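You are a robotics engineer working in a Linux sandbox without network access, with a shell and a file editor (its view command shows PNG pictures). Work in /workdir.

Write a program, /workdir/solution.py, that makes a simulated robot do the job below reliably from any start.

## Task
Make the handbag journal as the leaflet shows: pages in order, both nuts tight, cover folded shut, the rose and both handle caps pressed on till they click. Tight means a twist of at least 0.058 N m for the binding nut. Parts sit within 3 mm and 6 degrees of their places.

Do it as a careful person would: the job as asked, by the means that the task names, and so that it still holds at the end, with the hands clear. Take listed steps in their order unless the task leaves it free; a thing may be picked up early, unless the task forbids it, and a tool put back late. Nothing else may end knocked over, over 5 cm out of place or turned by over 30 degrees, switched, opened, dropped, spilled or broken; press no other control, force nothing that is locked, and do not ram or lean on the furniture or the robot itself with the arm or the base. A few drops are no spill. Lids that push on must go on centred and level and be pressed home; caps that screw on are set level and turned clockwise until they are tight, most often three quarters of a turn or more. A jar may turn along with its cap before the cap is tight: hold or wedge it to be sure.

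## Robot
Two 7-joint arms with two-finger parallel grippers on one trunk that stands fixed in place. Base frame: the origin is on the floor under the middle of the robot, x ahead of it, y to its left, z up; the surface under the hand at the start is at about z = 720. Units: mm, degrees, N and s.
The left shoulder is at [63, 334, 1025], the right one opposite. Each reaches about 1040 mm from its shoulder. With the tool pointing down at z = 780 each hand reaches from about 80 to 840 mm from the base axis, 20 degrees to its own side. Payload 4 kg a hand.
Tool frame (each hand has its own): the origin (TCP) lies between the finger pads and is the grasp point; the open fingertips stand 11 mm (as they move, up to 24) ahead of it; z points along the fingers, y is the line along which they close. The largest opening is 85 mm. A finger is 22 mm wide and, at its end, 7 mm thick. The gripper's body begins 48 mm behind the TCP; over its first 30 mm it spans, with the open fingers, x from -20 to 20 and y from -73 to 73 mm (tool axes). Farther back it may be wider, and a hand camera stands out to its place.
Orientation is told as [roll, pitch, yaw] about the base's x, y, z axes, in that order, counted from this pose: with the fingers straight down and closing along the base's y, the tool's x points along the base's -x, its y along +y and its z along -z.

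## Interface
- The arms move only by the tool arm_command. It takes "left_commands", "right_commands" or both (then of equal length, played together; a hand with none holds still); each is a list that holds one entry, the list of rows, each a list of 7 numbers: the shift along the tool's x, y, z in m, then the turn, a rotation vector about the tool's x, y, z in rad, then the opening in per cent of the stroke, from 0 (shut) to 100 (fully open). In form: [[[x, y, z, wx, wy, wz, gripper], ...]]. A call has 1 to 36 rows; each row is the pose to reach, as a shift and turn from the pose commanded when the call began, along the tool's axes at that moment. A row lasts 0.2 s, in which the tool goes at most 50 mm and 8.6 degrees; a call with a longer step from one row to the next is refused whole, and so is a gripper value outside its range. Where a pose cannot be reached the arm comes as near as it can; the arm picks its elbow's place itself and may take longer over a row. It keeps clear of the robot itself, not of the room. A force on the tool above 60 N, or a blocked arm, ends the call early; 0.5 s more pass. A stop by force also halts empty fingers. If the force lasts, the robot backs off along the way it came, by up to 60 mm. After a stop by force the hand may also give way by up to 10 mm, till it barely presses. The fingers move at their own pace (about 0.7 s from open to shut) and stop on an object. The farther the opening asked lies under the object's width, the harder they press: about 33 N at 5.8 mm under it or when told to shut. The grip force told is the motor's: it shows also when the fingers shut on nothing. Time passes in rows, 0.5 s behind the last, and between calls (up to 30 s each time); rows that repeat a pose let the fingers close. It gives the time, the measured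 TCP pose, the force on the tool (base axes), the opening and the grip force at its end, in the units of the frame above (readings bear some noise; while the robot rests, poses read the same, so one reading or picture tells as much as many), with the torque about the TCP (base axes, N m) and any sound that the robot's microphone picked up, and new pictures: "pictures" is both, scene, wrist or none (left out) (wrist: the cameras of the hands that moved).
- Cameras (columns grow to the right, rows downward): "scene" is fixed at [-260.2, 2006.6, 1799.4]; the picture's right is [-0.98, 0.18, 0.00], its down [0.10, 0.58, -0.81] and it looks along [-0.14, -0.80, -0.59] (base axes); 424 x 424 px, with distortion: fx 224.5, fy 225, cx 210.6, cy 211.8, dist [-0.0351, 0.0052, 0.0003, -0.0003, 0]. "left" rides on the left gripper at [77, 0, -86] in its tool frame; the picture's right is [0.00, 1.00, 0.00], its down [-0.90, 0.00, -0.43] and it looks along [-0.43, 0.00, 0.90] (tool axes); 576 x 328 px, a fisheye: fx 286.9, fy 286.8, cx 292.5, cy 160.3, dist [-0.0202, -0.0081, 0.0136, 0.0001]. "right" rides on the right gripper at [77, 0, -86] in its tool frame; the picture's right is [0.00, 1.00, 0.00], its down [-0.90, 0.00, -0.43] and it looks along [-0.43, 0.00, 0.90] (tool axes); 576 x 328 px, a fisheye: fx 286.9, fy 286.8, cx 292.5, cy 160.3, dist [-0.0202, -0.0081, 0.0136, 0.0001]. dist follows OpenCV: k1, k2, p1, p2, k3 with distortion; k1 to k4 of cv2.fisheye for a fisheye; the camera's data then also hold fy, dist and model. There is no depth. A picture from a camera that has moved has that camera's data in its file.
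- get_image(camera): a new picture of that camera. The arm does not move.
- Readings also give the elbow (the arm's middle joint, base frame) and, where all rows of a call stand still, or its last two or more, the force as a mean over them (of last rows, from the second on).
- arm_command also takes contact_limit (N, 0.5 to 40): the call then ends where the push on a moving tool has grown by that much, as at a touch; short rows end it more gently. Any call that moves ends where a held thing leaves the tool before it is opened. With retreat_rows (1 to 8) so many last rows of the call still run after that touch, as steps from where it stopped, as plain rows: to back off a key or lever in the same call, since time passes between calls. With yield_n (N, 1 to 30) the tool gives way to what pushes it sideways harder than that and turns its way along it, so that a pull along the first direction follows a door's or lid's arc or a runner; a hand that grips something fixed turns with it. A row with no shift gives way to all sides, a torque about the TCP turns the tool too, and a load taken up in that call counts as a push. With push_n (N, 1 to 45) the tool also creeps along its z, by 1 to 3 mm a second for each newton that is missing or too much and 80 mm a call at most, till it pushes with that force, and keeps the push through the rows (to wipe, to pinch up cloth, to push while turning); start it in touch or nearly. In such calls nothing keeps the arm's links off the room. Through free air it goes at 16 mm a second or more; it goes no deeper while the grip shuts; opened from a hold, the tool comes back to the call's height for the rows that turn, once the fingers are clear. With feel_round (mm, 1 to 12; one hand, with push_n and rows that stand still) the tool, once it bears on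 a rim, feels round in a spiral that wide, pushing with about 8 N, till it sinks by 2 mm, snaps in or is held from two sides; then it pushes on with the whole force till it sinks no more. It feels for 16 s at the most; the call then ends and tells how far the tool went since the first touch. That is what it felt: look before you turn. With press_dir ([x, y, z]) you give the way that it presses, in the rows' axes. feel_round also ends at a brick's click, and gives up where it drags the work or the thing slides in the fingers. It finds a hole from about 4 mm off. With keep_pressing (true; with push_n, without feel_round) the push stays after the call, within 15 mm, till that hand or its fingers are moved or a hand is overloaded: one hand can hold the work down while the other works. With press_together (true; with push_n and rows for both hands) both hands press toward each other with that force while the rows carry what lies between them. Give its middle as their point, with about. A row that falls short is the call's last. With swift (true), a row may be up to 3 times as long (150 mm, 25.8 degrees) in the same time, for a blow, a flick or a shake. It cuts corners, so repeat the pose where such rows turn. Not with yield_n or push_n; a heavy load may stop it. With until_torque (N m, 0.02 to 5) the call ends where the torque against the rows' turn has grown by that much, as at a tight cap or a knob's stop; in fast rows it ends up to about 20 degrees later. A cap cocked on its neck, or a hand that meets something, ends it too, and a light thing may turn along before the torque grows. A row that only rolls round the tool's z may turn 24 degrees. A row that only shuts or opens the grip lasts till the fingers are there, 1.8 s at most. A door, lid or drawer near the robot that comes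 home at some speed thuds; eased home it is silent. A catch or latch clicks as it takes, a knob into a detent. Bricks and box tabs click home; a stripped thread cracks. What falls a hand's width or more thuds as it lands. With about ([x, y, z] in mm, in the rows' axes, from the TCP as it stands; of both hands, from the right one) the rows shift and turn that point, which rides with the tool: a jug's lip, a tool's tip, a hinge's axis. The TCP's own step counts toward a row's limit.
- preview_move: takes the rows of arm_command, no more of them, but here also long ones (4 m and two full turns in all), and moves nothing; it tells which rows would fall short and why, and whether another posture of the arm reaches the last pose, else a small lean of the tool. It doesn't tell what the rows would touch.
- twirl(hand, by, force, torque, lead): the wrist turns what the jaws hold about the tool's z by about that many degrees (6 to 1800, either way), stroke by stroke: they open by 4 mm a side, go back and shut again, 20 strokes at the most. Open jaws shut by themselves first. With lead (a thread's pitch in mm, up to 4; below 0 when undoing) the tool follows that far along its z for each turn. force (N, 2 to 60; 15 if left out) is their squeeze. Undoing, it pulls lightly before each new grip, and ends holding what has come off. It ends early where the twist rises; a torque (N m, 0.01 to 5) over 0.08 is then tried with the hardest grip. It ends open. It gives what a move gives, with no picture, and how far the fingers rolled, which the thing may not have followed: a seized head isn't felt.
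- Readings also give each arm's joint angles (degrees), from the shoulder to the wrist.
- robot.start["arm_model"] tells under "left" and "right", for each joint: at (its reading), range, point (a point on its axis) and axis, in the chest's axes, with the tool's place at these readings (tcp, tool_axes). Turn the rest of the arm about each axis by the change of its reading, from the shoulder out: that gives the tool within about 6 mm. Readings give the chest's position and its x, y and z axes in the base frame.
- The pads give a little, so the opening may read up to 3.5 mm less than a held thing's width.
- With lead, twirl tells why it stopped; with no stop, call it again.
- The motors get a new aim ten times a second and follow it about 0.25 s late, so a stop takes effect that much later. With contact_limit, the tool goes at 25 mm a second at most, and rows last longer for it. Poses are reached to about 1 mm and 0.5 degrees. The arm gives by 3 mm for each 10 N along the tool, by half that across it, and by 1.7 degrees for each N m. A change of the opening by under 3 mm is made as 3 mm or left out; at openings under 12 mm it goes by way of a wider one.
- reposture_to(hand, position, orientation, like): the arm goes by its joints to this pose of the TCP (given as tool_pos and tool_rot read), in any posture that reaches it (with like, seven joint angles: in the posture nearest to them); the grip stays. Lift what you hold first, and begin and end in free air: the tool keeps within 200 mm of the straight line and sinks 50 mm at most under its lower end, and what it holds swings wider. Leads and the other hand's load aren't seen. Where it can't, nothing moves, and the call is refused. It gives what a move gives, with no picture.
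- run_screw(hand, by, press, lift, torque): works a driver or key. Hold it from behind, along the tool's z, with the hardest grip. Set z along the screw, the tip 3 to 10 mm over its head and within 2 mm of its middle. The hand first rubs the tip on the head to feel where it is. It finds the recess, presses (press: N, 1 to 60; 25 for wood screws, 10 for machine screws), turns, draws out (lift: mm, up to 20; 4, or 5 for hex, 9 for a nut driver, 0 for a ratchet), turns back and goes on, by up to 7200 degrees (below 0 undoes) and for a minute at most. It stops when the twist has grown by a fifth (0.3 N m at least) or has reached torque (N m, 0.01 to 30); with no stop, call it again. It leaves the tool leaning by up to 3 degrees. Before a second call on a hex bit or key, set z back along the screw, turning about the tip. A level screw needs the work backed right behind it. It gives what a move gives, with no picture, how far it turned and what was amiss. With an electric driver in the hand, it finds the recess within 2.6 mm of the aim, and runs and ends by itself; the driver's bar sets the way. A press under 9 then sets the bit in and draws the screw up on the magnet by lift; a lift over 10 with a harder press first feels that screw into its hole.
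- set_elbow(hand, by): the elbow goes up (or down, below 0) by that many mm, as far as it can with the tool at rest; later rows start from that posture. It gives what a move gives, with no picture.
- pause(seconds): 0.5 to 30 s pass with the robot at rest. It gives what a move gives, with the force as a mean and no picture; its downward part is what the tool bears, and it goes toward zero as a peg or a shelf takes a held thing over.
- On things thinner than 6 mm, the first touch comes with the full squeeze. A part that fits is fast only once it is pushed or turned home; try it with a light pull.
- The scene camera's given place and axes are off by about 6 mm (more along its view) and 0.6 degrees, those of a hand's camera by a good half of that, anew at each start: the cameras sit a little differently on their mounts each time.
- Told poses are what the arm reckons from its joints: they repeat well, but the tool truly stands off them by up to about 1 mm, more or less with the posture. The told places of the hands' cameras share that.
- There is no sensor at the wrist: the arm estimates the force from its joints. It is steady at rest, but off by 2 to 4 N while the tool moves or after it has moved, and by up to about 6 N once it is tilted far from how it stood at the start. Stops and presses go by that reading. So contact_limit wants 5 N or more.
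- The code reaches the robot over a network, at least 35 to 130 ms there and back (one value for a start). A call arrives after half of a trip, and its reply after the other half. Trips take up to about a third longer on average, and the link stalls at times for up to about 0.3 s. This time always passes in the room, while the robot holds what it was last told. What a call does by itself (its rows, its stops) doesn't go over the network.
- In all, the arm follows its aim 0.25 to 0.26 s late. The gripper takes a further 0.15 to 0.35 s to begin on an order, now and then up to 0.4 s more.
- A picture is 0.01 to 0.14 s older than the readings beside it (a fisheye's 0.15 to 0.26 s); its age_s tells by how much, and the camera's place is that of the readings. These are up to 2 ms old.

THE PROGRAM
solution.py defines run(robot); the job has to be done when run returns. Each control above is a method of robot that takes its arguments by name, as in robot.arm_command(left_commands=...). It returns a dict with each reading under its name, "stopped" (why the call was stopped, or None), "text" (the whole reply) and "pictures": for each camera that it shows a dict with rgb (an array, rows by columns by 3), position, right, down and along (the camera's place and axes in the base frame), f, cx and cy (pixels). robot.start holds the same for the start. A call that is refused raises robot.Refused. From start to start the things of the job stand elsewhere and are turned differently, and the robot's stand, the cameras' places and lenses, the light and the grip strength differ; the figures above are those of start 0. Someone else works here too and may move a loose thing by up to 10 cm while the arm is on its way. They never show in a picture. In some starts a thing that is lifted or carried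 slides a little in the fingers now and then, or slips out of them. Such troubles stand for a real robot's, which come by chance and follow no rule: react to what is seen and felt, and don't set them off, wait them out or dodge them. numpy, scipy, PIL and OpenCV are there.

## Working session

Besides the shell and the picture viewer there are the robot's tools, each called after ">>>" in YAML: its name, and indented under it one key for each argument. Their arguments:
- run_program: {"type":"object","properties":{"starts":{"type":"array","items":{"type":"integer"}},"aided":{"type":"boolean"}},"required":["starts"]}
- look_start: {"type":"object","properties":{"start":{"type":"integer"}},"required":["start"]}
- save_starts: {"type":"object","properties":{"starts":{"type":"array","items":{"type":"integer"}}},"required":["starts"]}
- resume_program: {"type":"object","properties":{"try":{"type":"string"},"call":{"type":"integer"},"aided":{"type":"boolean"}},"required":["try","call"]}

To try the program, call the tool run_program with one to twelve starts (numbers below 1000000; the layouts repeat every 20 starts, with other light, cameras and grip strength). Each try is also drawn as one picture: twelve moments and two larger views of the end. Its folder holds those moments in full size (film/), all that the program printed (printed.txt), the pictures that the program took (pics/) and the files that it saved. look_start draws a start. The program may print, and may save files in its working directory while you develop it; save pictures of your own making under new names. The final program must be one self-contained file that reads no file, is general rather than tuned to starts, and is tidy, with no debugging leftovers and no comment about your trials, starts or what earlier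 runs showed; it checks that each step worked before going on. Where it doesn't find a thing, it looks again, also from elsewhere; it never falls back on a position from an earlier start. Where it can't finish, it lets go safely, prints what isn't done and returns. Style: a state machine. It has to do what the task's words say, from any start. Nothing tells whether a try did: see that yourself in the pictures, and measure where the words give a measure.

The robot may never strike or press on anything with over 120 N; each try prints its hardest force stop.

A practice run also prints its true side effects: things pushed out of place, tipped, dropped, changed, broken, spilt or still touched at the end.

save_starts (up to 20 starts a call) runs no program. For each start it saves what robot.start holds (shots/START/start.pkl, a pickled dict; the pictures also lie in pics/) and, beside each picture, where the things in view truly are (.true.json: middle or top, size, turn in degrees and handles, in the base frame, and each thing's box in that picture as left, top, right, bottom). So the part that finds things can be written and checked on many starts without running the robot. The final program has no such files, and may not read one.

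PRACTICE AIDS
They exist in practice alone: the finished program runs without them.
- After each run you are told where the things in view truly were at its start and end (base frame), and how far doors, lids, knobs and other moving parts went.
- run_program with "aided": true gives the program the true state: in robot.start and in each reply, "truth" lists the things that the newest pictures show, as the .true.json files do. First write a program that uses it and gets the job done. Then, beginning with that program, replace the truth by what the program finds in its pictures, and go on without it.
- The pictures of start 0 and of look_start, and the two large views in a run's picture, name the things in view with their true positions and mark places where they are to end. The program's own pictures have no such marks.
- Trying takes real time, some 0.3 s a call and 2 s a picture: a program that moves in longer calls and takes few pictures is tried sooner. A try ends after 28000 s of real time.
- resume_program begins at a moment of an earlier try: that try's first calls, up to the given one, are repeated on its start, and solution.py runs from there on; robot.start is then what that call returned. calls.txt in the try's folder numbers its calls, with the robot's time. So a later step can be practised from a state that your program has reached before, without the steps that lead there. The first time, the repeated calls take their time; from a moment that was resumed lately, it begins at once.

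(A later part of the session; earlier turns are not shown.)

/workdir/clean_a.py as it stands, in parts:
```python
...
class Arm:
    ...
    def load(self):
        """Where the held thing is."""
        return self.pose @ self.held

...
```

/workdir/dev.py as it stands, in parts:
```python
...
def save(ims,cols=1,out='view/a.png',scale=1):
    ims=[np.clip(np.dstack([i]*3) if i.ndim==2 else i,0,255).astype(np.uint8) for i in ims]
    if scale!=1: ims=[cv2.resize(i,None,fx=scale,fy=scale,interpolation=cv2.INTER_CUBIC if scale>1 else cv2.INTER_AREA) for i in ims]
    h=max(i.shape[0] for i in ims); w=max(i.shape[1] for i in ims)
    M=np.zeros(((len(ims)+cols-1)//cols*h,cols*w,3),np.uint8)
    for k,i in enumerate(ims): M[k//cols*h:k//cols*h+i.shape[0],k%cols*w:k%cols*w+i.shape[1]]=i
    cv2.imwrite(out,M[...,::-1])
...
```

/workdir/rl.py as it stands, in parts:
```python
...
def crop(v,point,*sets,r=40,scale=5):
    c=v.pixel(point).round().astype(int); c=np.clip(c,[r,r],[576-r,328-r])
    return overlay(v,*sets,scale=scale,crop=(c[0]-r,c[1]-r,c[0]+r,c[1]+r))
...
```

```bash
cd /workdir; sed -n 290,545p src/g_bench.py
```

```text
    def inspect(self, arm, kind, lead):
        """Looks closely at a lead from two sides, and at both ends if it is tipped; gives the part and the views."""
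        views = [arm.look(lead[:3, 3], 150)]
        spots = [spot[:3, 3] for _, spot in spot_parts(views[0], kind) if norm((spot - lead)[:2, 3]) < 14]
        if spots:
            views.append(arm.look(spots[0], 145, arm.yaw + vec(-120, -90, 90, 120), aside=0.5))
            part, score = fit_part(views, kind, spots[0])
            if score > 0.22 and kind.suits(views, kind.middle(part)) and self.loose(part[:3, 3]):
                if 10 < tilt_of(part) < 170 or score < 0.4:
                    views += [arm.look(kind.middle(part), 145, heading(part[:3, 2]) + end + vec(-20, 0, 20), aside=0.75)
                              for end in (0, 180)]
                    part, score = fit_part(views, kind, spots[0])
                if score + weakest_side(views, kind, part) > (0.54 if kind is NUT else 0.45):
                    return part, views
        self.refuted.append(lead)
        self.note_leads(arm, views[0], kind)
        return None

    def find_part(self, kind):
        """Follows up the leads for a kind of part, sweeping the bench for more; the find stays the first lead.

        Weak leads, and places where grasps came to nothing, are left till last.
        """
        arm, earlier = self.arm_for(kind), len(self.refuted)
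        points = self.sweep(arm)
        for count, point in enumerate([None, *points]):
            if point is not None:
                self.note_leads(arm, arm.look(point, 230, ACROSS), kind)
            last = count == len(points)
            while self.leads[kind] and self.leads[kind][0][0] > (0.3 if last else 1.1 if count < 2 else 0.95):
                lead, refuted = self.leads[kind].pop(0)[1], self.refuted[earlier:]
                if len(refuted) > 15 or any(norm((lead - other)[:2, 3]) < 8 for other in refuted):
                    continue
                if not last and sum(norm((lead - grasp)[:2, 3]) < 14 for grasp in arm.fumbles) > 2:
                    self.leads[kind].append((0.31, lead))
                    continue
                found = self.inspect(arm, kind, lead)
                if found:
                    self.leads[kind].insert(0, (2.0, pose(kind.middle(found[0]))))
                    return found
        raise Trouble(f"no loose {kind.name} was found")

    def take_part(self, arm, kind, part, views, grasp, *later):
        """Looks once more from just over a grasp, and takes the part."""
        view = arm.shoot(raised(grasp, 32), *later, opening=2 * kind.radius + 16)
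        seen, score = locate([view], part, kind.shape, 3, 0.25)
        if score < 0.25:
            arm.fumbles.append(grasp)
            raise Trouble(f"the {kind.name} is not where it was")
        if gap(seen, part)[0] < 1.2:
            seen, _ = fit_edges([view, *views], seen, kind.shape, (3, 3, 2, 0, 0, 0), (0.8,))
        arm.pick(seen, moved(grasp, (seen - part)[:3, 3]), 2 * kind.radius, kind.squeeze,
                 clear=kind.height + 2, slack=3 if tilt_of(part) < 10 else 7)

    def restage(self, kind, part, views):
        """Sets a part down on a free spot nearby, turned as far toward upright as one grasp allows."""
        arm, tilt = self.arm_for(kind), tilt_of(part)
        middle, floor = kind.middle(part), kind.lowest(part)
        around = obstacles(views[0], vec(*middle[:2], floor + 5))
        options = []
        for direction in [heading(part[:3, 2])] if 10 < tilt < 170 else ALL_YAWS:
            for camera, lean in ((camera, lean) for camera in (180, 0) for lean in (-20, -10, 0, 10, 20, 26)):
                tip = vec(*middle[:2], floor + 1 + 11 * np.sin(np.radians(abs(lean)))) - toward(direction) * lean / 10
                grasp = (pose(tip, tool(direction + camera, toward(direction + 90) * lean))
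                         @ pose(-UP * finger_reach(2 * kind.radius)))
                by = min(tilt, lean + (10 if not camera else 44 if tilt < 100 else 54))
                short = max(0, tilt - by - (25 if tilt < 120 else 100))
                cost = self.cramped(arm, grasp) + self.fouling(*around, kind.radius, grasp)
                options.append((cost + abs(lean - tilt / 4) / 4 + 2 * short, grasp, toward(direction + 90) * -by))
        _, grasp, righting = min(options, key=lambda option: option[0])
        stance = turn(righting) @ part[:3, :3]
        grid, busy = clutter(views[0], floor)
        u, v, _ = np.moveaxis(apply(inverse(self.seat()), grid), -1, 0)
        cost = (ndimage.maximum_filter(blur(busy, 4), 35) + ((abs(u) < 230) & (abs(v) < 105))
                + np.linalg.norm(grid - middle, axis=2) / 300
                - np.linalg.norm(grid - arm.shoulder, axis=2).clip(0, 440) / 150)
        spot = grid[np.unravel_index(cost.argmin(), cost.shape)]
        hold = inverse(part) @ grasp

        def trouble_at(place):
            again = pose(spot, turn(swing(UP, place[:3, 2]) / 4) @ TOOL_DOWN)
            return (self.cramped(arm, place @ hold) + (tilt_of(place) > 40) * arm.strain(again)
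                    + max(0, 430 - norm(apply(place @ hold, WRIST) - arm.shoulder)) / 5)

        place = min((pose(spot, turn(UP * yaw) @ stance) for yaw in ALL_YAWS), key=trouble_at)
        place = raised(place, TABLE_Z - 1 - kind.lowest(place))
        self.take_part(arm, kind, part, views, grasp)
        by_cover = np.linalg.norm((np.linspace(middle, spot) - self.cover[:3, 3])[:, :2], axis=1).min() < 170
        arm.travel(arm.putting(raised(place, 22)), height=800 if by_cover else arm.aim[2, 3] + BLOCK_Z + 12 - floor)
        arm.touch(arm.putting(place))
        self.leads[kind][0] = (2.0, pose(kind.middle(arm.load())))
        arm.release(14)

    def cramped(self, arm, target):
        """A cost for an awkward pose, and for one that brings the hand's body low over the cover."""
        u, v, z = apply(inverse(self.cover) @ target, HAND_HULL).T
        return arm.awkward(target) + 2 * np.max((50 - z)[(abs(u) < 110) & (abs(v) < 100)], initial=0)

    @staticmethod
    def fouling(grid, busy, radius, grasp):
        """A cost for whatever shows where the fingers would come down beside a thing of a radius."""
        centre = apply(grasp, UP * finger_reach(2 * radius))
        along, across, _ = np.moveaxis(abs((grid - centre) @ turn(UP * heading(grasp[:3, 1]))), -1, 0)
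        under = (across < 13) & (along > radius + 4) & (along < radius + 19)
        return 150 * busy[under].sum() / (under.sum() + 1)

    def holds(self, arm, kind, seats):
        """The ways (cost, place, hold) to hold a part at some seats, each a place on the cover, pitch and offset."""
        ways = [(abs(pitch) / 2, place, kind.hold(pitch, offset)) for place, pitch, offset in seats]
        return [(cost + arm.awkward(self.on_cover(arm) @ place @ hold), place, hold) for cost, place, hold in ways]

    def fetch(self, kind, seats):
        """Takes a loose part for the most convenient of some seats, and gives that seat's place on the cover."""
        for _ in range(8):
            part, views = self.find_part(kind)
            if tilt_of(part) < 10:
                break
            self.restage(kind, part, views)
        else:
            raise Trouble(f"the {kind.name} would not stand upright")
        arm = self.arm_for(kind)
        around = obstacles(views[0], apply(part, UP * 5))
        turns = [flat(part[:3, 3], yaw) for yaw in ALL_YAWS]
        options = [(cost + self.fouling(*around, kind.radius, turned @ hold) + arm.awkward(turned @ hold)
                    + abs(arm.winding(turned @ hold) - arm.winding(self.on_cover(arm) @ place @ hold)) / 60,
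                    turned, hold, place)
                   for cost, place, hold in self.holds(arm, kind, seats) for turned in turns]
        _, part, hold, place = min(options, key=lambda option: option[0])
        self.take_part(arm, kind, part, views, part @ hold)
        return place

    def bring(self, arm, kind, place, top, height):
        """Carries the held part over the top of a post, and lowers it toward its place on the cover.

        It climbs on the way, and has a height once it is near the cover.
        """
        def over():
            return arm.putting(self.on_cover(arm) @ at_height(place, top + 35))

        away = (arm.aim - self.cover)[:3, 3] * (1, 1, 0)
        if norm(away) > 170:
            near = at_height(pose(self.cover[:3, 3] + 135 * unit(away), over()[:3, :3]), height)
            arm.travel(near, over(), height=arm.aim[2, 3] + BLOCK_Z + 14 - arm.load()[2, 3])
        for _ in range(2):
            view = arm.shoot(over(), height=height)
            part = fit_held(view, kind, arm.load())
            if part is None or abs(np.dot((part - arm.load())[:3, 3], arm.pose[:3, 0])) > 1.5:
                raise Trouble(f"the {kind.name} has slid in the fingers")
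            arm.held = inverse(arm.pose) @ part
            if not self.track(arm, view):
                if self.clasped:
                    self.bag_view()
                else:
                    self.look_at_cover(arm, place[:3, 3], 170, arm.yaw + vec(-30, 0, 30))
                arm.travel(over(), height=height)
            base = self.on_cover(arm) @ at_height(place, 0)
            arm.settle(arm.putting(raised(base, top + 6)), step=15)
            self.unchecked = True
            arm.touch(*(arm.putting(raised(base, z)) for z in (top + 2, place[2, 3] - 0.5)))
            if self.foot(arm) > top - 2:
                arm.push(9, feel_round=2.5)
                arm.push(3)
            if arm.clicked or self.foot(arm) < top - 2 and norm((arm.load() - base)[:2, 3]) < kind.radius - 1.5:
                self.leads[kind].pop(0)
                return
            self.unchecked = False
        raise Trouble(f"the {kind.name} did not go on its post")

    def foot(self, arm):
        """The held part's height over the back panel."""
        return (inverse(self.on_cover(arm)) @ arm.load())[2, 3]

    def press_on(self, kind, seats, top, height):
        """Sets a part on its post and presses till it clicks: in the fingers first, then from on top."""
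        arm = self.arm_for(kind)
        arm.clicked = False
        if not self.unchecked:
            self.bring(arm, kind, self.fetch(kind, seats), top, height)
            arm.press_home((12, 19, 25))
            arm.release(6, rise=kind.height + 12)
        elif not self.right.pressing:
            self.bag_view()
        if not arm.clicked:
            _, place, hold = min(self.holds(arm, kind, seats), key=lambda option: option[0])
            rise = (finger_reach(0) - apply(inverse(hold), UP * kind.height)[2]) / -hold[2, 2]
            tips = raised(self.on_cover(arm) @ place @ hold, rise)
            arm.travel(raised(tips, 14), height=height, opening=0)
            arm.settle(raised(tips, 10))
            arm.touch(raised(tips, 8), raised(tips, -6))
            self.unchecked = arm.pose[2, 3] > tips[2, 3] - 1
            if self.unchecked:
                arm.press_home((22, 30, 38, 45))
            arm.go(raised(arm.aim, 25), step=10)
        if not arm.clicked:
            raise Trouble(f"the {kind.name} did not click")
        self.unchecked = False

    # -- holding and folding the cover

    def finger(self, arm, u, v, z, width=0.0, outer=True, lean=49):
        """The leant hand whose lower finger has its tip's inner or outer corner at a point of the cover."""
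        return (self.on_cover(arm, (u, v, z)) @ pose((0, 0, 0), tool(90, (0, arm.side * lean, 0)))
                @ pose((0, arm.side * (width / 2 + 4 * outer), -finger_reach(width))))

    def corner(self, arm):
        """Where on the cover the shut fingers' lower corner is."""
        return apply(inverse(self.on_cover(arm)) @ arm.pose, (0, -4 * arm.side, finger_reach(0)))

    def hold_down(self, u, v):
        """Holds the open cover on the block with the right hand's shut fingers."""
        arm = self.right
        arm.travel(self.finger(arm, u, v, 12), height=790, opening=0)
        if not arm.touch(self.finger(arm, u, v, -4)) or abs(self.corner(arm)[2]) > 3:
            raise Trouble("the fingers did not come down on the cover")
        arm.hold(12)

    def lead_panel(self, arm, v, width, path):
        """Leads a panel along a path: the angles of its strip and of itself, and the finger's place on it."""
        strip = SPINE_WIDTH if arm.side > 0 else STRIP_WIDTH
        points = [vec(SPINE_HINGE, -CARD / 2, 0) + strip * toward(first) + run * toward(second)
                  + CARD / 2 * toward(second - 90) for first, second, run in path]
        arm.go(*(self.finger(arm, arm.side * u, v, z, width, outer=second > 130)
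                 for (u, z, _), (_, second, _) in zip(points, path)), step=8, opening=width, loaded=True)

    def hook_panel(self, arm, v, width, end):
        """Feels for the board, and slides the lower finger just over it, under a panel that overhangs the block."""
        def at(depth, z):
            return self.finger(arm, end - arm.side * depth, v, z, width, outer=False)

        arm.travel(at(-9, 20), opening=width)
        arm.settle(at(-9, 3), step=6)
        arm.touch(at(-9, -8))
        low = np.clip((arm.pose - at(-9, 0))[2, 3] + 1.0, -5, -2.8)
        arm.go(at(-8, low), rest=2)
        free = arm.force
        arm.go(at(3, low), at(6, low + 0.5), at(9, 0), at(12, 4), step=2.5, rest=2)
        if norm((arm.force - free)[:2]) > 7:
            arm.go(at(-9, 4), step=5)
            raise Trouble("the finger did not get under the panel")

    def close_panel(self, arm, v, width, last, height, places):
        """Shuts the fingers over a panel, comes down on it from a height, and wipes along it through some places.

        The strip leans in too far as it is led; the wipe draws the panel back till its eyelet drops over the post.
        """
        for opening in np.linspace(width, 0, int(width / 25) + 2)[1:]:
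            self.lead_panel(arm, v, opening, [last])
        arm.go(self.finger(arm, places[0], v, height), step=3)
        if not arm.touch(self.finger(arm, places[0], v, 19)):
            raise Trouble("the panel did not come along")
        arm.push(7, rows=3)
        arm.push(9, *((u - self.corner(arm)[0]) * self.cover[:3, 0] for u in places[1:]), rows=4)
```

```bash
cd /workdir; cat src/e3_handle.py; cat src/e1_edges.py | sed -n 1,120p; cat src/b_kit.py
```

```text
# ---------------------------------------------------------------- finding the handle and the folded bag

def bead_at(run):
    """A bead's centre and the way along the string, at a distance from the handle's apex."""
    angle = np.clip(np.degrees(run / HANDLE_RADIUS), -90, 90)
    along = toward(90 - angle)
    return (vec(-HANDLE_LEG, 0, 0) + HANDLE_RADIUS * toward(180 - angle)
            + along * (run - np.radians(angle) * HANDLE_RADIUS), along)


BEADS = np.array([bead_at(BEAD_PITCH * (k + 0.5)) for k in range(-14, 14)])
BLUE_BEADS = BEADS[abs(np.arange(-14, 14) + 0.5) % 3 == 0.5, 0]
HANDLE_MIDDLE = vec(-45, 0, 0)
HANDLE_ENDS = (vec(0, HANDLE_RADIUS, 0), vec(0, -HANDLE_RADIUS, 0))
EYELET_SHAPE = turned_shape([(7.8, -3), (7.8, 3)], [(7.8, 3, 0, 90), (3, 3, 90, 90)])


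def copies(shape, places):
    """The shape of several like things that stand at some places."""
    return lambda eye: np.concatenate([shape(eye - place) + [place, 0 * UP] for place in places])


def handle_shape(eye):
    sight = unit(BEADS[:, 0] - eye)
    across = unit(np.cross(sight, BEADS[:, 1]))
    along = np.cross(across, sight)
    rims = [np.stack([BEADS[:, 0] + BEAD_RADIUS * (c * across + s * along), c * along - s * across], 1)
            for c, s, _ in map(toward, (-40, 0, 40, 140, 180, 220))]
    return np.concatenate([copies(EYELET_SHAPE, HANDLE_ENDS)(eye), *rims])


def spot_handle(view, z, hidden):
    """The handle's rough pose anywhere in a picture, by its blue beads, and how well it matches."""
    cells = plane_grid(-90, 90, -90, 90, 1.5) + HANDLE_MIDDLE
    beads = np.exp(-(np.linalg.norm(cells[:, :, None] - BLUE_BEADS, axis=3).min(2) / 3.5) ** 2)
    grid, colours, seen = view.overhead(z, 1.5)
    blue = np.minimum(standout(-warmth(colours), 1.7, 4.5, 7, 1) / 0.05, 1) * (seen & ~hidden(grid))
    middle, score = best_match(np.maximum(blue, 0), grid, beads / beads.sum(), np.arange(0, 360, 2.0))
    return middle @ pose(-HANDLE_MIDDLE), score


def bead_marks(view, handle):
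    """The blue beads that a picture shows near their expected places, and their pixels."""
    places, found = [], []
    for bead in BLUE_BEADS[abs(BLUE_BEADS[:, 1]) > BEAD_PITCH]:
        grid = apply(handle, bead) + plane_grid(-18, 18, -18, 18, 1)
        colours, seen = view.sample(grid)
        blue = np.pad(standout(-warmth(colours), 3, 7, 10, 1)[9:-9, 9:-9], 9)
        cell = np.unravel_index(blue.argmax(), blue.shape)
        if blue[cell] > 0.015 and seen[12:-12, 12:-12].all():
            places.append(bead)
            found.append(grid[cell])
    return np.reshape(places, (-1, 3)), view.pixel(np.reshape(found, (-1, 3)))


def fit_handle(views, guess, sigma=ANY_WAY):
    """The handle's pose near a guess, or None."""
    handle = guess
    for _ in range(2):
        marks = [(view, *bead_marks(view, handle)) for view in views]
        if sum(len(places) for _, places, _ in marks) > 1:
            handle = adjust(handle, lambda placed: 0.5 * mark_errors(marks, placed), sigma)
    handle, met = max((fit_edges(views, start, handle_shape, sigma, (2, 1.5, 1, 0.8)) for start in (guess, handle)),
                      key=lambda fit: fit[1])
    return handle if met > 0.7 and locate(views, handle, handle_shape, 0.5)[1] > 0.18 else None


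def mirrored(edges, step):
    """An outline of straight edges and their mirror images on the other side of the cover."""
    return np.concatenate([segment(*np.multiply(edge, (1, side, 1)), step) for edge in edges for side in (1, -1)])


def flap_edges(sag):
    """The shut flap's outline; sag is the slope at which a finger presses it down."""
    edges = (((-51.7, 1), (-51.7, 48)), ((-49, 49.9), (-3, 47.2)), ((6.4, 2), (6.4, 36)))
    return mirrored([[(u, v, 27.8 - sag * (u - STRIP_HINGE)) for u, v in edge] for edge in edges], 2.0)


def panel_edges(sag):
    return np.concatenate([flap_edges(sag), mirrored([((47, 75.9, 25.8), (-40, 52.8, 25.8 - 87 * sag))], 3.0)])


SAG = 0.12
PRESSED_FLAP = np.concatenate([flap_edges(SAG), circle(CLASP_POST + UP * (28.4 - 29 * SAG), 8.2, 60)])
EAR_EDGES = mirrored((((-20.3, 66.3, 0), (-23.2, 75.5, 0)), ((-25, 76.5, 0), (-42, 76.5, 0)),
                      ((-43.6, 75.5, 0), (-44.7, 64.3, 0))), 1.0)
PIN_SHAPE = turned_shape([(2.5, 6), (2.5, PIN_HEIGHT - 2.5), (1.4, PIN_HEIGHT)], [(1.4, PIN_HEIGHT, 90, 90)])
ROSE_SHAPE = copies(ROSE.shape, [CLASP_POST + UP * ROSE_HOME])


def ear_shape(eye):
    return np.concatenate([EAR_EDGES, copies(PIN_SHAPE, EAR_PINS)(eye)[::2]])


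def fit_bag(view, bag, clasped, reach):
    """The folded bag's pose near a guess, or None; till the rose is on, a finger presses it shut.

    The panels give its direction. As they have some play, its place comes from the rose or the ears.
    """
    panels, anchor = (panel_edges(0), ROSE_SHAPE) if clasped else (panel_edges(SAG), ear_shape)
    bag, _ = locate([view], bag, lambda eye: panels, reach, reach / 24, np.linspace(-1, 1, 41) * min(reach / 2, 45))
    bag, _ = fit_edges([view], bag, lambda eye: panels, ON_LEVEL, (3, 1.5, 1.0))
    if locate([view], bag, lambda eye: panels, 0.5)[1] < 0.3:
        return None
    bag, _ = locate([view], bag, anchor, 3, 0.25)
    bag, met = fit_edges([view], bag, anchor, (3, 3, 0, 0, 0, 1), (0.7,))
    return bag if met > 0.5 else None

# ---------------------------------------------------------------- outlines
# An outline is an array of points, each with its edge's direction, in a thing's own frame.
# A shape is a function that gives the outline as it is seen from an eye point in that frame.

def segment(a, b, step=3.0):
    points = np.linspace(a, b, max(2, int(norm(np.subtract(b, a)) / step)))
    return np.stack([points, np.tile(unit(np.subtract(b, a)), (len(points), 1))], 1)


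def circle(centre, radius, count=20):
    return np.array([(centre + radius * toward(angle), toward(angle + 90))
                     for angle in np.arange(count) * 360 / count])


def rectangle(length, width, corner=5.0, step=3.0):
    x, y = length / 2, width / 2
    return np.concatenate([segment((side * x, corner - y, 0), (side * x, y - corner, 0), step) for side in (1, -1)]
                          + [segment((corner - x, side * y, 0), (x - corner, side * y, 0), step) for side in (1, -1)])


def silhouette(points, eye, count):
    """The outline of the convex body that some points span."""
    local = (points - eye) @ turn(swing(UP, unit(points.mean(0) - eye + 1e-6)))
    image = np.float32(local[:, :2] / local[:, 2:] * 1000)
    hull = cv2.convexHull(image, returnPoints=False).ravel()
    hull = np.r_[hull, hull[0]]
    run = np.r_[0, np.cumsum(np.linalg.norm(np.diff(image[hull], axis=0), axis=1))]
    ends = [np.stack([np.interp((np.arange(count) + part) / count * run[-1], run, axis)
                      for axis in points[hull].T], 1) for part in (0.3, 0.7)]
    return np.stack([(ends[0] + ends[1]) / 2, unit(ends[1] - ends[0])], 1)


def turned_shape(profile, creases):
    """The shape of a round part from its profile (radius, height) and the creases on it.

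    A crease is a circle's radius and height, then the elevations of the normals on its two sides.
    """
    body = np.concatenate([circle(UP * z, radius, 48)[:, 0] for radius, z in profile])
    rings = np.concatenate([circle(UP * z, radius) for radius, z, *_ in creases])
    slopes = np.radians(np.repeat([crease[2:] for crease in creases], 20, axis=0))[..., None]
    normals = np.cross(rings[:, 1], UP)[:, None] * np.cos(slopes) + UP * np.sin(slopes)

    def shape(eye):
        return np.concatenate([silhouette(body, eye, 40), rings[(normals @ unit(eye) > 0.15).all(1)]])

    return shape


def outline_of(shape, placed, view):
    return shape(apply(inverse(placed), view.position))


def edge_marks(view, placed, outline, reach):
    """For the points of an outline, the nearest strong step of colour across it.

    Gives which points are in sight, which have such a step, its pixel and the pixel direction across it.
    """
    points = apply(placed, outline[:, 0])
    pixels = view.pixel(points)
    along = unit(view.pixel(points + 0.3 * outline[:, 1] @ placed[:3, :3].T) - pixels)
    across = along[:, ::-1] * [1, -1]
    reach = max(1.2, reach * view.focal[0] / norm(points.mean(0) - view.position))
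    offsets = np.arange(-reach - 1.5, reach + 1.6, 0.3)
    colours, seen = view.read(pixels[:, None] + across[:, None] * offsets[:, None])
    step = np.linalg.norm(ndimage.gaussian_filter1d(colours, 2.0, axis=1, order=1), axis=2) / 0.3
    crests = step * (step == ndimage.maximum_filter1d(step, 3, axis=1))
    best = np.argmax((crests * np.exp(-(offsets / reach) ** 2))[:, 4:-4], axis=1) + 4
    rows = np.arange(len(step))
    found = pixels + across * (offsets[best] + 0.3 * vertex(*(step[rows, best + k] for k in (-1, 0, 1))))[:, None]
    seen = seen[:, 3:-3].all(1)
    return seen, seen & (crests[rows, best] > 3), found, across


def fit_edges(views, placed, shape, sigma, reaches):
    """Fits a shape to the pictures; gives its pose and the share of its outline that meets an edge."""
    for reach in reaches:
        outlines = [outline_of(shape, placed, view) for view in views]
        marks = [edge_marks(view, placed, outline, reach) for view, outline in zip(views, outlines)]

        def errors(guess):
            return np.concatenate([((view.pixel(apply(guess, outline[:, 0])) - pixels) * across).sum(1)[valid]
                                   for view, outline, (_, valid, pixels, across) in zip(views, outlines, marks)])

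        if len(errors(placed)) < 8:
            return placed, 0.0
        placed = adjust(placed, errors, sigma)
    return placed, float((abs(errors(placed)) < 1.0).sum() / sum(mark[0].sum() for mark in marks))


def edge_scores(view, guess, shape, reach, step, turns=(0.0,)):
    """How well a shape meets edges at each level shift from a guess and each turn about the upright."""
    outline = outline_of(shape, guess, view)
    centre, height = guess[:3, 3], apply(guess, outline[:, 0]).mean(0)
    points, ahead = (view.on_plane(view.pixel(apply(guess, outline[:, 0] + k * outline[:, 1])), height) - centre
                     for k in (0, 0.3))
    across = np.degrees(np.arctan2(*(ahead - points).T[1::-1])) + 90
    far = int(reach / step)
    size = step * (np.ceil(np.linalg.norm(points[:, :2], axis=1).max() / step) + far + 1)
    colours, seen = view.sample(plane_grid(-size, size, -size, size, step) + [*centre[:2], height[2]])
    along_x, along_y = np.gradient(blur(colours, 0.8), axis=(0, 1))
    slopes = [np.linalg.norm(along_x * c + along_y * s, axis=2) for c, s, _ in map(toward, range(0, 180, 15))]
    edges = [np.where(seen, (slopes[k] - slopes[k - 6]) / (slopes[k] + slopes[k - 6] + 6), 0.1) for k in range(12)]
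    scores = np.zeros((len(turns), 2 * far + 1, 2 * far + 1), np.float32)
    for score, angle in zip(scores, turns):
        cells = np.round((points @ turn(UP * angle).T + size) / step).astype(int) - far
        for (i, j, _), k in zip(cells, np.round((across + angle) / 15).astype(int) % 12):
            score += edges[k][i:i + 2 * far + 1, j:j + 2 * far + 1]
    return scores / len(points)


def shifted(guess, scores, cell, step, turns=(0.0,)):
    """The pose that a cell of edge_scores stands for."""
    shift = (vec(cell[1], cell[2], 0) - vec(1, 1, 0) * (scores.shape[1] // 2)) * step
    return pose(guess[:3, 3] + shift, turn(UP * turns[cell[0]]) @ guess[:3, :3])


def locate(views, guess, shape, reach, step=0.5, turns=(0.0,)):
    """The pose near a guess at which a shape meets edges best, and its score."""
    scores = np.mean([edge_scores(view, guess, shape, reach, step, turns) for view in views], 0)
    return shifted(guess, scores, np.unravel_index(scores.argmax(), scores.shape), step, turns), float(scores.max())
# ---------------------------------------------------------------- the kit

TABLE_Z = 720.0
BOARD_Z = TABLE_Z + 6
BLOCK_Z = BOARD_Z + 8
BLOCK_SIZE = (231.0, 160.0)
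CARD = 1.6

# The cover's frame: origin on top of the back panel's middle, x toward the front panel.
SPINE_HINGE, SPINE_WIDTH, FRONT_LENGTH = 51.0, 26.0, 98.0
STRIP_HINGE, STRIP_WIDTH, FLAP_LENGTH = -51.0, 28.0, 58.0
HALF_OUTLINE = [(175, 50.5), (77, 76.5), (51, 76.5), (-18, 59), (-23.5, 76.5), (-43.5, 76.5),
                (-46, 51), (-79, 50), (-130, 47), (-137, 39)]
COVER_OUTLINE = np.array(HALF_OUTLINE + [(x, -y) for x, y in HALF_OUTLINE[::-1]], float)
FRONT_EYELET, FLAP_EYELET = 149.6, -107.6
CLASP_POST, CLASP_HEIGHT = vec(-22, 0, 0), 35.5
BINDING_POSTS, BINDING_HEIGHT = (vec(39, 35, 0), vec(39, -35, 0)), 22.5
EAR_PINS, PIN_HEIGHT = (vec(-34, 68, 0), vec(-34, -68, 0)), 15.0
EYELETS = (vec(FRONT_EYELET, 0, 0), vec(FLAP_EYELET, 0, 0))
POST_POINTS = [post + UP * z for posts, height in (([CLASP_POST], CLASP_HEIGHT), (BINDING_POSTS, BINDING_HEIGHT),
                                                   (EAR_PINS, PIN_HEIGHT))
               for post in posts for z in np.linspace(0, height + 3, 4)]
SEAT_ON_BLOCK = -17.0

# The print: a lattice of rings and daisies, laid out afresh on each panel (from x, to x, a ring).
PRINT_PITCH = 31.0
PRINT_PANELS = ((-137, -79, (-109.7, 11.15)), (-79, -51, (-51.0, 42.2)), (-51, 51, (-42.0, 46.9)),
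                (51, 77, (77.0, 16.6)), (77, 175, (82.9, 47.6)))

# A page's frame: origin on top of its middle, x toward the holes.
PAGE_COLOURS = {"kraft": (215, 170, 112), "yellow": (229, 200, 90), "green": (128, 201, 154),
                "cream": (246, 242, 223), "pink": (251, 199, 212)}
PAGE_ORDER = ("kraft", "yellow", "green", "cream", "pink")
PAGE_WIDTH, PAGE_LENGTH, PAGE_THICK = 54.0, 112.0, 3.0
PAGE_HOLES, PAGE_HOLE_RADIUS = (vec(18, 35, 0), vec(18, -35, 0)), 3.1
PAGE_SEAT = 21.0
PAGE_Z = BLOCK_Z + PAGE_THICK

# The handle's frame: origin midway between its eyelets' centres, x away from its arc.
HANDLE_RADIUS, HANDLE_LEG, EYELET_THICK = 68.0, 30.0, 6.0
BEAD_RADIUS, BEAD_PITCH = 4.5, 9.2
HANDLE_APEX = vec(-HANDLE_RADIUS - HANDLE_LEG, 0, 0)
HANDLE_SEAT = flat((EAR_PINS[0][0], 0, EYELET_THICK / 2))

# Heights of a part's foot over the back panel.
NUT_LOOSE, NUT_TIGHT, ROSE_HOME, CAP_HOME = 19.0, 15.0, 28.3, 6.0
NUT_PITCH = 0.8
```

```bash
cd /workdir; cat runs/042_start265/printed.txt; ls runs/042_start265 runs/042_start265/film; grep -n -i "block" runs/042_start265/calls.txt | head -20; head -5 runs/042_start265/calls.txt; echo; cat runs/042_start267/printed.txt; grep -n -i "force\|stop" runs/042_start267/calls.txt | head
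```

```text
Trouble while pressing the caps on: the cap has slid in the fingers
Trouble while pressing the caps on: the right arm stopped: stopped in row 15 (right hand): the arm was blocked (upper arm on something outside); the commanded pose is now the measured one
Trouble while pressing the caps on: the right arm stopped: stopped in row 33 (right hand): the arm was blocked (upper arm on something outside); the commanded pose is now the measured one
Trouble while pressing the caps on: the right arm stopped: stopped in row 26 (right hand): the arm was blocked (upper arm on something outside); the commanded pose is now the measured one
Trouble while pressing the caps on: the right arm stopped: stopped in row 23 (right hand): the arm was blocked (upper arm on something outside); the commanded pose is now the measured one
Trouble while pressing the caps on: the right arm stopped: stopped in row 25 (right hand): the arm was blocked (upper arm on something outside); the commanded pose is now the measured one
The journal is finished.
runs/042_start265:
calls.txt
film
film.png
pics
printed.txt
solution.py

runs/042_start265/film:
00_0s.png
01_51s.png
02_89s.png
03_145s.png
04_205s.png
05_321s.png
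06_466s.png
07_696s.png
08_815s.png
09_1004s.png
10_1179s.png
11_1398s.png
1 6.0 s arm_command
2 11.8 s arm_command
3 14.6 s arm_command
4 18.6 s arm_command
5 23.4 s arm_command

The journal is finished.
```

```bash
cd /workdir; cat tr.py | head -60; cat opt_plain.py; ls runs/042_start265/pics | tail -150 | grep json | tr '\n' ' '; cat runs/042_start265/pics/$(ls runs/042_start265/pics | grep json | tail -1)
```

```text
import time, functools, pickle
T0=time.time()
np.set_printoptions(suppress=True,linewidth=200,precision=2)
def P(m): return None if m is None else (m[:3,3].round(1).tolist(),round(yaw_of(m),1),round(tilt_of(m),1))
def extra(r): return '|'.join(l for l in r['text'].split('\n') if l.strip() and not l.startswith(('left_','right_','time_s','chest','left joints','right joints','pictures','picture')))
class Log:
    f=open('log.txt','w'); t=0; n=0; pics=[]
def log(*a):
    print(f'[{Log.n} {Log.t:.0f}s]',*a,file=Log.f,flush=True)
def S(x):
    if isinstance(x,np.ndarray): return P(x) if x.shape==(4,4) else x.astype(float).round(2).tolist() if x.size<12 else '..'
    if isinstance(x,(tuple,list)): return [S(y) for y in x[:6]]
    if isinstance(x,np.ndarray) and x.shape==(3,): return [round(float(y),1) for y in x]
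    if isinstance(x,(float,np.floating)): return round(float(x),2)
    if isinstance(x,View): return f'V{getattr(x,"n","")}'
    if isinstance(x,(Kind,Arm)): return x.name
    if callable(x): return 'f'
    return x
def traced(name,nargs=0,depth=[0]):
    fn=globals()[name]
    @functools.wraps(fn)
    def w(*a,**k):
        depth[0]+=1
        try: r=fn(*a,**k)
        finally: depth[0]-=1
        if depth[0]==0 or name=='fit_edges' and Log.top: log('  ',name,*S(a[:nargs]),'->',S(r))
        return r
    globals()[name]=w
Log.top=False
for n,k in (('spot_cover',1),('spot_block',1),('fit_cover',2),('calibrate',0),('fit_page',2),('spot_pages',1),('spot_propped_pages',1),('fit_propped_page',2),('spot_handle',1),('fit_handle',2),('fit_bag',2),('fit_part',3),('nut_on_post',1),('cap_on_pin',1),('weakest_side',1),('locate',2),('fit_held',3),('likeliest',1),('fit_edges',1)): traced(n,k)
_fp=fit_part
def fit_part(views,kind,point):
    r=_fp(views,kind,point); T=[t for t in (getattr(Log,'truth',None) or []) if kind.name in t['name']]; m=kind.middle(r[0])
    if T:
        t=min(T,key=lambda t:norm(t['centre']-m)); log('     true',t['centre'],'yaw',t['yaw'],'tilt',t['tilt'],'| fit',m.round(1).tolist(),'dir',round(heading(r[0][:3,2])),'tilt',round(tilt_of(r[0])))
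    return r
def method(cls,name,after=None):
    fn=getattr(cls,name)
    def w(self,*a,**k):
        r=fn(self,*a,**k)
        log('  ',getattr(self,'name',''),name,*S(a[:2]),'->',S(r),*(after(self,*a) if after else ()))
        return r
    setattr(cls,name,w)
def st(a,*_): return P(a.pose),'w',a.width,'g',a.reply[a.name+'_gripper_force'],'F',a.reply[a.name+'_wrist_force'],'q',[int(q) for q in a.joints]
for n in('touch','push','pick','grip','roll'): method(Arm,n,st)
for n in('foot','corner'): method(Bench,n)
_nl=Bench.note_leads
def note_leads(self,arm,view,kind):
    global locate
    keep=locate; locate=locate.__wrapped__
    _nl(self,arm,view,kind); locate=keep
    log('   leads',kind.name,S(view),[(round(float(q),2),int(p[0,3]),int(p[1,3])) for q,p in self.leads[kind][:6]])
Bench.note_leads=note_leads
_view=Arm.view
def view(self):
    v=_view(self); v.n=Log.n; Log.pics.append((Log.n,self.name,self.correction.copy(),self.width,list(v.picture["position"]),self.pose)); return v
Arm.view=view
class Spy:

import os
START=int(os.getcwd().split('start')[-1].split('_')[0])
LIMIT={s.name:8 for s in State}; LIMIT.update({"FOLD_FRONT":3,"FOLD_FLAP":5,"CHECK":2}); TMAX=1700
_hook=Bench.hook_panel
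def hook(self,arm,v,width,end):
    try: _hook(self,arm,v,width,end)
    finally: log('   hooked',arm.name,'z0',round(self.finger(arm,end,v,0,width,outer=False)[2,3],1),*st(arm))
Bench.hook_panel=hook
386_right.json 391_left.json 394_left.json 397_left.json 405_left.json 417_right.json 418_right.json 420_right.json 428_right.json 435_right.json 436_right.json 437_right.json 439_right.json 442_right.json 446_right.json 453_right.json 462_right.json 463_right.json 465_right.json 466_right.json 467_right.json 468_right.json 470_right.json 473_right.json 476_right.json 483_right.json 493_right.json 496_right.json 499_right.json 502_right.json 505_right.json 519_right.json 521_right.json 522_right.json 524_right.json 527_right.json 530_right.json 533_right.json 537_right.json 552_right.json 555_right.json 558_right.json 561_right.json 565_right.json 580_right.json 583_right.json 586_right.json 589_right.json 593_right.json 607_right.json 608_right.json 609_right.json 610_right.json 611_right.json 612_right.json 613_right.json 615_right.json 618_right.json 622_right.json 625_right.json 628_right.json 638_right.json 639_right.json 641_right.json 644_right.json 647_right.json 650_right.json 654_right.json 668_right.json 671_right.json 674_right.json 681_right.json 691_right.json 694_right.json 697_right.json {"position": [670.1, -52.9, 867.1], "right": [-0.9999, 0.0014, -0.0148], "down": [-0.0053, 0.8976, 0.4408], "along": [0.0139, 0.4408, -0.8976], "f": 286.9, "cx": 292.5, "cy": 160.3, "fy": 286.8, "dist": [-0.0202, -0.0081, 0.0136, 0.0001], "model": "fisheye", "age_s": 0.194}
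```

View /workdir/runs/042_start265/film/10_1179s.png

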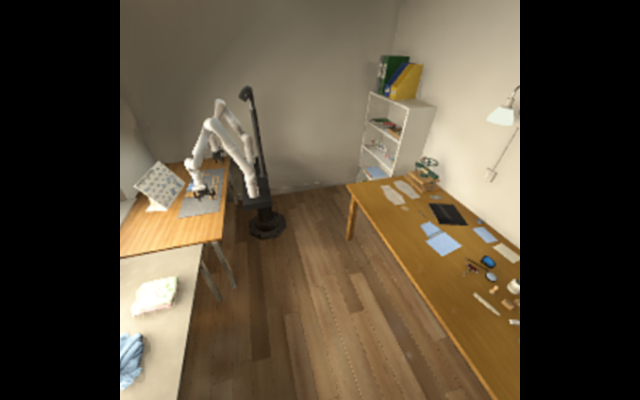

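```bash
cd /workdir; python3 - <<'E'
import json,glob,os,numpy as np
T={int(l.split()[0]):l.strip() for l in open('runs/042_start265/calls.txt') if l[0].isdigit()}
for f in sorted(glob.glob('runs/042_start265/pics/*_right.json')):
    n=int(os.path.basename(f).split('_')[0])
    if n<415: continue
    j=json.load(open(f))
    print(n,T.get(n),j['position'],'yaw',round(np.degrees(np.arctan2(j['right'][1],j['right'][0]))),j['along'])
E
grep -v "arm_command$" runs/042_start265/calls.txt | head -20; grep -v "arm_command$" runs/042_start267/calls.txt | head
```

```text
417 417 921.5 s arm_command [602.8, 45.2, 911.6] yaw 0 [-0.0052, -0.4298, -0.9028]
418 418 924.5 s arm_command [629.9, -269.4, 971.3] yaw -75 [-0.4145, -0.11, -0.9034]
420 420 930.4 s arm_command [667.7, -315.2, 880.0] yaw -71 [-0.3951, -0.0874, -0.9145]
428 428 950.4 s arm_command [649.7, -95.0, 888.8] yaw -112 [-0.3994, 0.1529, -0.904]
435 435 964.5 s arm_command [603.5, 44.7, 912.3] yaw 0 [-0.0033, -0.4295, -0.9031]
436 436 965.2 s arm_command [499.5, -231.0, 963.5] yaw -75 [-0.4115, -0.1085, -0.9049]
437 437 966.9 s arm_command [685.0, -231.5, 962.6] yaw -75 [-0.4148, -0.1091, -0.9034]
439 439 969.3 s arm_command [599.1, -135.7, 881.7] yaw -75 [-0.4149, -0.109, -0.9033]
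442 442 977.7 s arm_command [587.9, -214.7, 876.6] yaw -165 [-0.1114, 0.4194, -0.9009]
446 446 988.1 s arm_command [489.5, -121.6, 862.5] yaw 75 [0.5053, -0.1373, -0.852]
453 453 1003.7 s arm_command [590.5, 47.8, 889.1] yaw 76 [0.5101, -0.1202, -0.8517]
462 462 1020.5 s arm_command [501.3, -231.0, 965.1] yaw -75 [-0.414, -0.1112, -0.9035]
463 463 1021.9 s arm_command [686.4, -230.4, 964.1] yaw -75 [-0.4138, -0.1117, -0.9035]
465 465 1024.8 s arm_command [500.7, 58.9, 964.2] yaw -75 [-0.4135, -0.1117, -0.9037]
466 466 1027.1 s arm_command [686.0, 59.3, 963.9] yaw -75 [-0.4157, -0.1139, -0.9023]
467 467 1029.0 s arm_command [486.3, 304.6, 965.5] yaw -75 [-0.3612, -0.016, -0.9324]
468 468 1030.4 s arm_command [629.5, 266.1, 962.0] yaw -73 [-0.1841, 0.1439, -0.9723]
470 470 1034.6 s arm_command [403.2, -249.0, 882.7] yaw -75 [-0.4163, -0.1139, -0.9021]
473 473 1041.5 s arm_command [391.5, -327.5, 877.0] yaw -165 [-0.1135, 0.4164, -0.9021]
476 476 1049.5 s arm_command [289.9, -235.5, 864.4] yaw 75 [0.5018, -0.1395, -0.8537]
483 483 1064.9 s arm_command [614.8, 49.9, 891.0] yaw -73 [-0.497, -0.1495, -0.8548]
493 493 1090.6 s arm_command [343.5, -242.6, 882.4] yaw 60 [0.369, -0.2165, -0.9039]
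496 496 1094.3 s arm_command [414.4, -195.0, 877.0] yaw -30 [-0.2184, -0.3733, -0.9016]
499 499 1102.6 s arm_command [277.8, -220.4, 877.4] yaw 70 [0.4052, -0.1481, -0.9022]
502 502 1107.0 s arm_command [481.9, -221.6, 878.0] yaw -70 [-0.4005, -0.1445, -0.9049]
505 505 1119.5 s arm_command [488.1, -268.8, 839.6] yaw -96 [-0.709, 0.0744, -0.7012]
519 519 1149.2 s arm_command [409.2, -259.0, 881.9] yaw -90 [-0.4322, 0.0019, -0.9018]
521 521 1151.9 s arm_command [501.6, -242.9, 963.9] yaw -90 [-0.4275, -0.0001, -0.904]
522 522 1153.3 s arm_command [686.4, -243.1, 963.4] yaw -90 [-0.4274, -0.0001, -0.904]
524 524 1157.2 s arm_command [435.9, -236.1, 881.5] yaw -90 [-0.4275, -0.0001, -0.904]
527 527 1164.0 s arm_command [407.0, -164.8, 876.1] yaw 0 [-0.0005, -0.431, -0.9024]
530 530 1171.0 s arm_command [469.3, -148.2, 877.1] yaw -35 [-0.2496, -0.3504, -0.9028]
533 533 1180.4 s arm_command [343.3, -325.3, 877.1] yaw 145 [0.2498, 0.349, -0.9032]
537 537 1186.4 s arm_command [328.7, -289.7, 855.0] yaw 125 [0.4805, 0.3269, -0.8139]
552 552 1222.2 s arm_command [392.0, -261.9, 882.1] yaw 150 [0.2191, 0.3686, -0.9035]
555 555 1230.6 s arm_command [469.3, -271.9, 876.8] yaw -120 [-0.3707, 0.2104, -0.9046]
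558 558 1235.9 s arm_command [511.1, -207.8, 878.0] yaw -75 [-0.4143, -0.1115, -0.9033]
561 561 1244.2 s arm_command [343.7, -324.8, 877.3] yaw 145 [0.249, 0.3532, -0.9018]
565 565 1252.8 s arm_command [329.3, -289.3, 855.9] yaw 124 [0.4782, 0.3283, -0.8146]
580 580 1284.0 s arm_command [391.6, -261.8, 882.0] yaw 150 [0.2172, 0.3705, -0.9031]
583 583 1289.4 s arm_command [469.9, -272.4, 876.1] yaw -120 [-0.3709, 0.218, -0.9027]
586 586 1295.7 s arm_command [512.5, -210.4, 877.1] yaw -76 [-0.4179, -0.1021, -0.9027]
589 589 1302.7 s arm_command [342.5, -324.2, 877.1] yaw 144 [0.2561, 0.3468, -0.9023]
593 593 1313.8 s arm_command [328.5, -288.5, 855.3] yaw 124 [0.4856, 0.3227, -0.8125]
607 607 1337.0 s arm_command [456.6, -244.4, 963.3] yaw -105 [-0.4144, 0.1132, -0.903]
608 608 1337.9 s arm_command [500.6, -255.4, 963.2] yaw -105 [-0.4142, 0.1133, -0.9031]
609 609 1340.9 s arm_command [685.2, -255.5, 963.5] yaw -105 [-0.4143, 0.1131, -0.9031]
610 610 1342.5 s arm_command [500.3, 35.3, 963.8] yaw -105 [-0.414, 0.1132, -0.9032]
611 611 1346.5 s arm_command [685.6, 35.0, 963.8] yaw -105 [-0.4136, 0.1126, -0.9034]
612 612 1347.7 s arm_command [487.5, 293.3, 965.7] yaw -90 [-0.3693, 0.0959, -0.9243]
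613 613 1349.3 s arm_command [631.4, 253.8, 959.3] yaw -88 [-0.2, 0.2558, -0.9458]
615 615 1352.9 s arm_command [436.2, -235.9, 881.5] yaw -90 [-0.4305, -0.0022, -0.9025]
618 618 1356.0 s arm_command [407.1, -308.5, 876.3] yaw 180 [0.0023, 0.4323, -0.9017]
622 622 1363.7 s arm_command [511.7, -208.5, 877.6] yaw -75 [-0.4173, -0.1099, -0.9021]
625 625 1371.4 s arm_command [344.4, -325.7, 877.3] yaw 145 [0.2485, 0.3555, -0.901]
628 628 1375.5 s arm_command [329.4, -289.6, 855.8] yaw 124 [0.477, 0.3262, -0.8161]
638 638 1394.3 s arm_command [500.5, -231.0, 963.3] yaw -75 [-0.4162, -0.107, -0.903]
639 639 1397.8 s arm_command [685.3, -231.2, 963.1] yaw -75 [-0.4158, -0.107, -0.9031]
641 None [437.6, -189.7, 881.6] yaw -75 [-0.416, -0.1069, -0.903]
644 None [427.4, -267.9, 876.5] yaw -165 [-0.1134, 0.4161, -0.9022]
647 None [409.8, -306.0, 877.8] yaw -179 [-0.0094, 0.4296, -0.903]
650 None [476.8, -112.9, 877.6] yaw -39 [-0.2714, -0.3355, -0.9021]
654 None [443.1, -95.6, 838.9] yaw -19 [-0.2324, -0.6731, -0.7021]
668 None [417.0, -192.3, 885.6] yaw -165 [-0.1125, 0.4178, -0.9016]
671 None [478.0, -143.8, 876.6] yaw -76 [-0.4165, -0.1069, -0.9028]
674 None [472.3, -125.8, 870.3] yaw -61 [-0.3737, -0.2108, -0.9032]
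681 None [607.1, 46.4, 897.0] yaw -73 [-0.417, -0.1201, -0.9009]
691 None [603.4, 44.5, 911.4] yaw 0 [-0.0004, -0.4318, -0.902]
694 None [535.5, -53.6, 868.3] yaw 180 [0.0019, 0.43, -0.9029]
697 None [670.1, -52.9, 867.1] yaw 180 [0.0139, 0.4408, -0.8976]
217 441.0 s twirl
218 452.1 s twirl
267 594.0 s twirl
268 605.7 s twirl
216 447.5 s twirl
217 458.8 s twirl
266 603.4 s twirl
267 615.0 s twirl
```

```bash
cd /workdir; sed -n 60,110p tr.py; cat res.py; awk 'NR>=500 && NR<=640' runs/042_start265/calls.txt | awk '{printf "%s:%s ",$1,$2}'; python3 - <<'E'
from PIL import Image
ims=[Image.open(f'runs/042_start265/film/{n}.png').convert('RGB').crop((120,40,340,260)).resize((660,660),Image.LANCZOS) for n in('09_1004s','10_1179s','11_1398s')]
o=Image.new('RGB',(1980,660))
for i,m in enumerate(ims): o.paste(m,(660*i,0))
o.save('view/a.png')
E
```

```text
class Spy:
    def __init__(self,robot): self.robot=robot; self.start=robot.start; self.Refused=robot.Refused
    def __getattr__(self,name):
        def call(**k):
            try: r=getattr(self.robot,name)(**k)
            except self.robot.Refused as e: log('REFUSED',name,e); raise
            Log.n+=1; Log.t=r.get('time_s',Log.t); e=extra(r)[:400].partition('truth')[0]; Log.truth=r.get('truth') or getattr(Log,'truth',None)
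            if e and 'changed by as much as was asked' not in e or 'sound' in e: log('   !',name,e[:330])
            return r
        return call
def snapshot(job):
    d={k:v for k,v in job.__dict__.items() if k not in('robot','left','right','leads','first_views','handle_view')}
    d['leads']={k.name:v for k,v in job.leads.items()}
    for a in(job.left,job.right): d[a.name]={k:v for k,v in a.__dict__.items() if k not in('robot','reply')}
    return pickle.dumps(d)
STOP=None; SKIP=(); SNAPS={}
for s in list(State)[:-1]:
    def wrapstate(s,fn):
        def w(self):
            if STOP and list(State).index(s)>=list(State).index(State[STOP]): return State.DONE
            if s.name in SKIP: return list(State)[list(State).index(s)+1]
            print(f'{s.name[:9]}@{Log.n}',end=' '); log('==',s.name,'real',int(time.time()-T0))
            SNAPS[Log.n]=(s.name,snapshot(self)); pickle.dump({'snaps':SNAPS,'pics':Log.pics},open('snaps.pkl','wb'))
            try: return fn(self)
            except Exception as e: log('XX',type(e).__name__,e); raise
        return w
    setattr(Job,s.name.lower(),wrapstate(s,getattr(Job,s.name.lower())))
_run=run
def run(robot):
    try: _run(Spy(robot))
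    finally:
        pickle.dump({'snaps':SNAPS,'pics':Log.pics},open('snaps.pkl','wb')); print('end',Log.n,Log.t,'real',int(time.time()-T0))

RESUME=None
_init=Job.__init__
def init(self,robot):
    if RESUME is None: return _init(self,robot)
    class R0: start=pickle.load(open(f'/workdir/shots/{START%20}/start.pkl','rb'))
    _init(self,R0); self.robot=robot
    name,d=pickle.load(open(f'/workdir/runs/{RESUME[0]}/snaps.pkl','rb'))['snaps'][RESUME[1]]; Log.n=RESUME[1]
    for k,v in pickle.loads(d).items():
        if k in('left','right'):
            a=getattr(self,k); a.__dict__.update(v); a.robot=robot; a.read(robot.start)
        elif k=='leads': self.leads={kk:v[kk.name] for kk in (NUT,ROSE,CAP)}
        else: setattr(self,k,v)
    Job.survey=lambda self: State[name]
Job.__init__=init
class Quit(BaseException): pass
LIMIT={}; SEEN=Counter(); TMAX=1700
_rec=Job.recover
def recover(self,everything=False):
    if not everything:
        st=SNAPS[max(SNAPS)][0]; SEEN[st]+=1
        if SEEN[st]>=LIMIT.get(st,3) or Log.t>TMAX: peek(self,'quit'); raise Quit
    _rec(self,everything)
Job.recover=recover
def peek(job,tag):
    for h in('left','right'):
        try: cv2.imwrite(f'peek_{Log.n:03d}_{tag}_{h}.jpg',np.asarray(job.robot.get_image(camera=h)['pictures'][h]['rgb'],np.uint8)[...,::-1])
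        except Exception as e: log('peek',e)
def peeking(*names):
    for n in names:
        def mk(n,fn):
            def w(self,*a,**k):
                r=fn(self,*a,**k); log('  ',n,'done',st(self.left),st(self.right)); peek(self,n); return r
            return w
        setattr(Job,n,mk(n,getattr(Job,n)))
_run2=run
def run(robot):
    try: _run2(robot)
    except Quit: print('QUIT')
500:1104.4 501:1106.0 502:1107.0 503:1111.4 504:1112.9 505:1119.5 506:1121.0 507:1122.6 508:1123.6 509:1126.2 510:1127.0 511:1128.3 512:1129.3 513:1135.8 514:1137.0 515:1142.6 516:1144.1 517:1146.7 518:1147.9 519:1149.2 520:1150.0 521:1151.9 522:1153.3 523:1154.2 524:1157.2 525:1158.7 526:1162.2 527:1164.0 528:1165.6 529:1166.6 530:1171.0 531:1172.6 532:1179.0 533:1180.4 534:1182.0 535:1183.0 536:1185.6 537:1186.4 538:1187.7 539:1188.9 540:1194.8 541:1196.0 542:1201.0 543:1202.4 544:1205.0 545:1206.2 546:1207.6 547:1208.3 548:1213.1 549:1214.7 550:1217.0 551:1219.9 552:1222.2 553:1225.0 554:1227.1 555:1230.6 556:1232.0 557:1232.8 558:1235.9 559:1237.5 560:1240.8 561:1244.2 562:1245.8 563:1246.8 564:1251.2 565:1252.8 566:1259.1 567:1260.5 568:1262.0 569:1263.1 570:1265.7 571:1266.4 572:1267.8 573:1268.8 574:1274.5 575:1275.6 576:1276.8 577:1277.6 578:1279.8 579:1282.1 580:1284.0 581:1285.4 582:1286.4 583:1289.4 584:1291.0 585:1294.7 586:1295.7 587:1297.3 588:1298.3 589:1302.7 590:1304.2 591:1310.7 592:1312.2 593:1313.8 594:1314.8 595:1317.4 596:1318.2 597:1319.6 598:1320.6 599:1325.4 600:1326.2 601:1328.7 602:1329.8 603:1331.0 604:1332.4 605:1333.2 606:1335.7 607:1337.0 608:1337.9 609:1340.9 610:1342.5 611:1346.5 612:1347.7 613:1349.3 614:1350.3 615:1352.9 616:1353.7 617:1355.0 618:1356.0 619:1358.2 620:1360.0 621:1361.5 622:1363.7 623:1366.2 624:1368.8 625:1371.4 626:1373.0 627:1374.5 628:1375.5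 629:1376.6 630:1379.8 631:1385.4 632:1387.0 633:1388.0 634:1389.5 635:1391.1 636:1391.9 637:1393.3 638:1394.3 639:1397.8 
```

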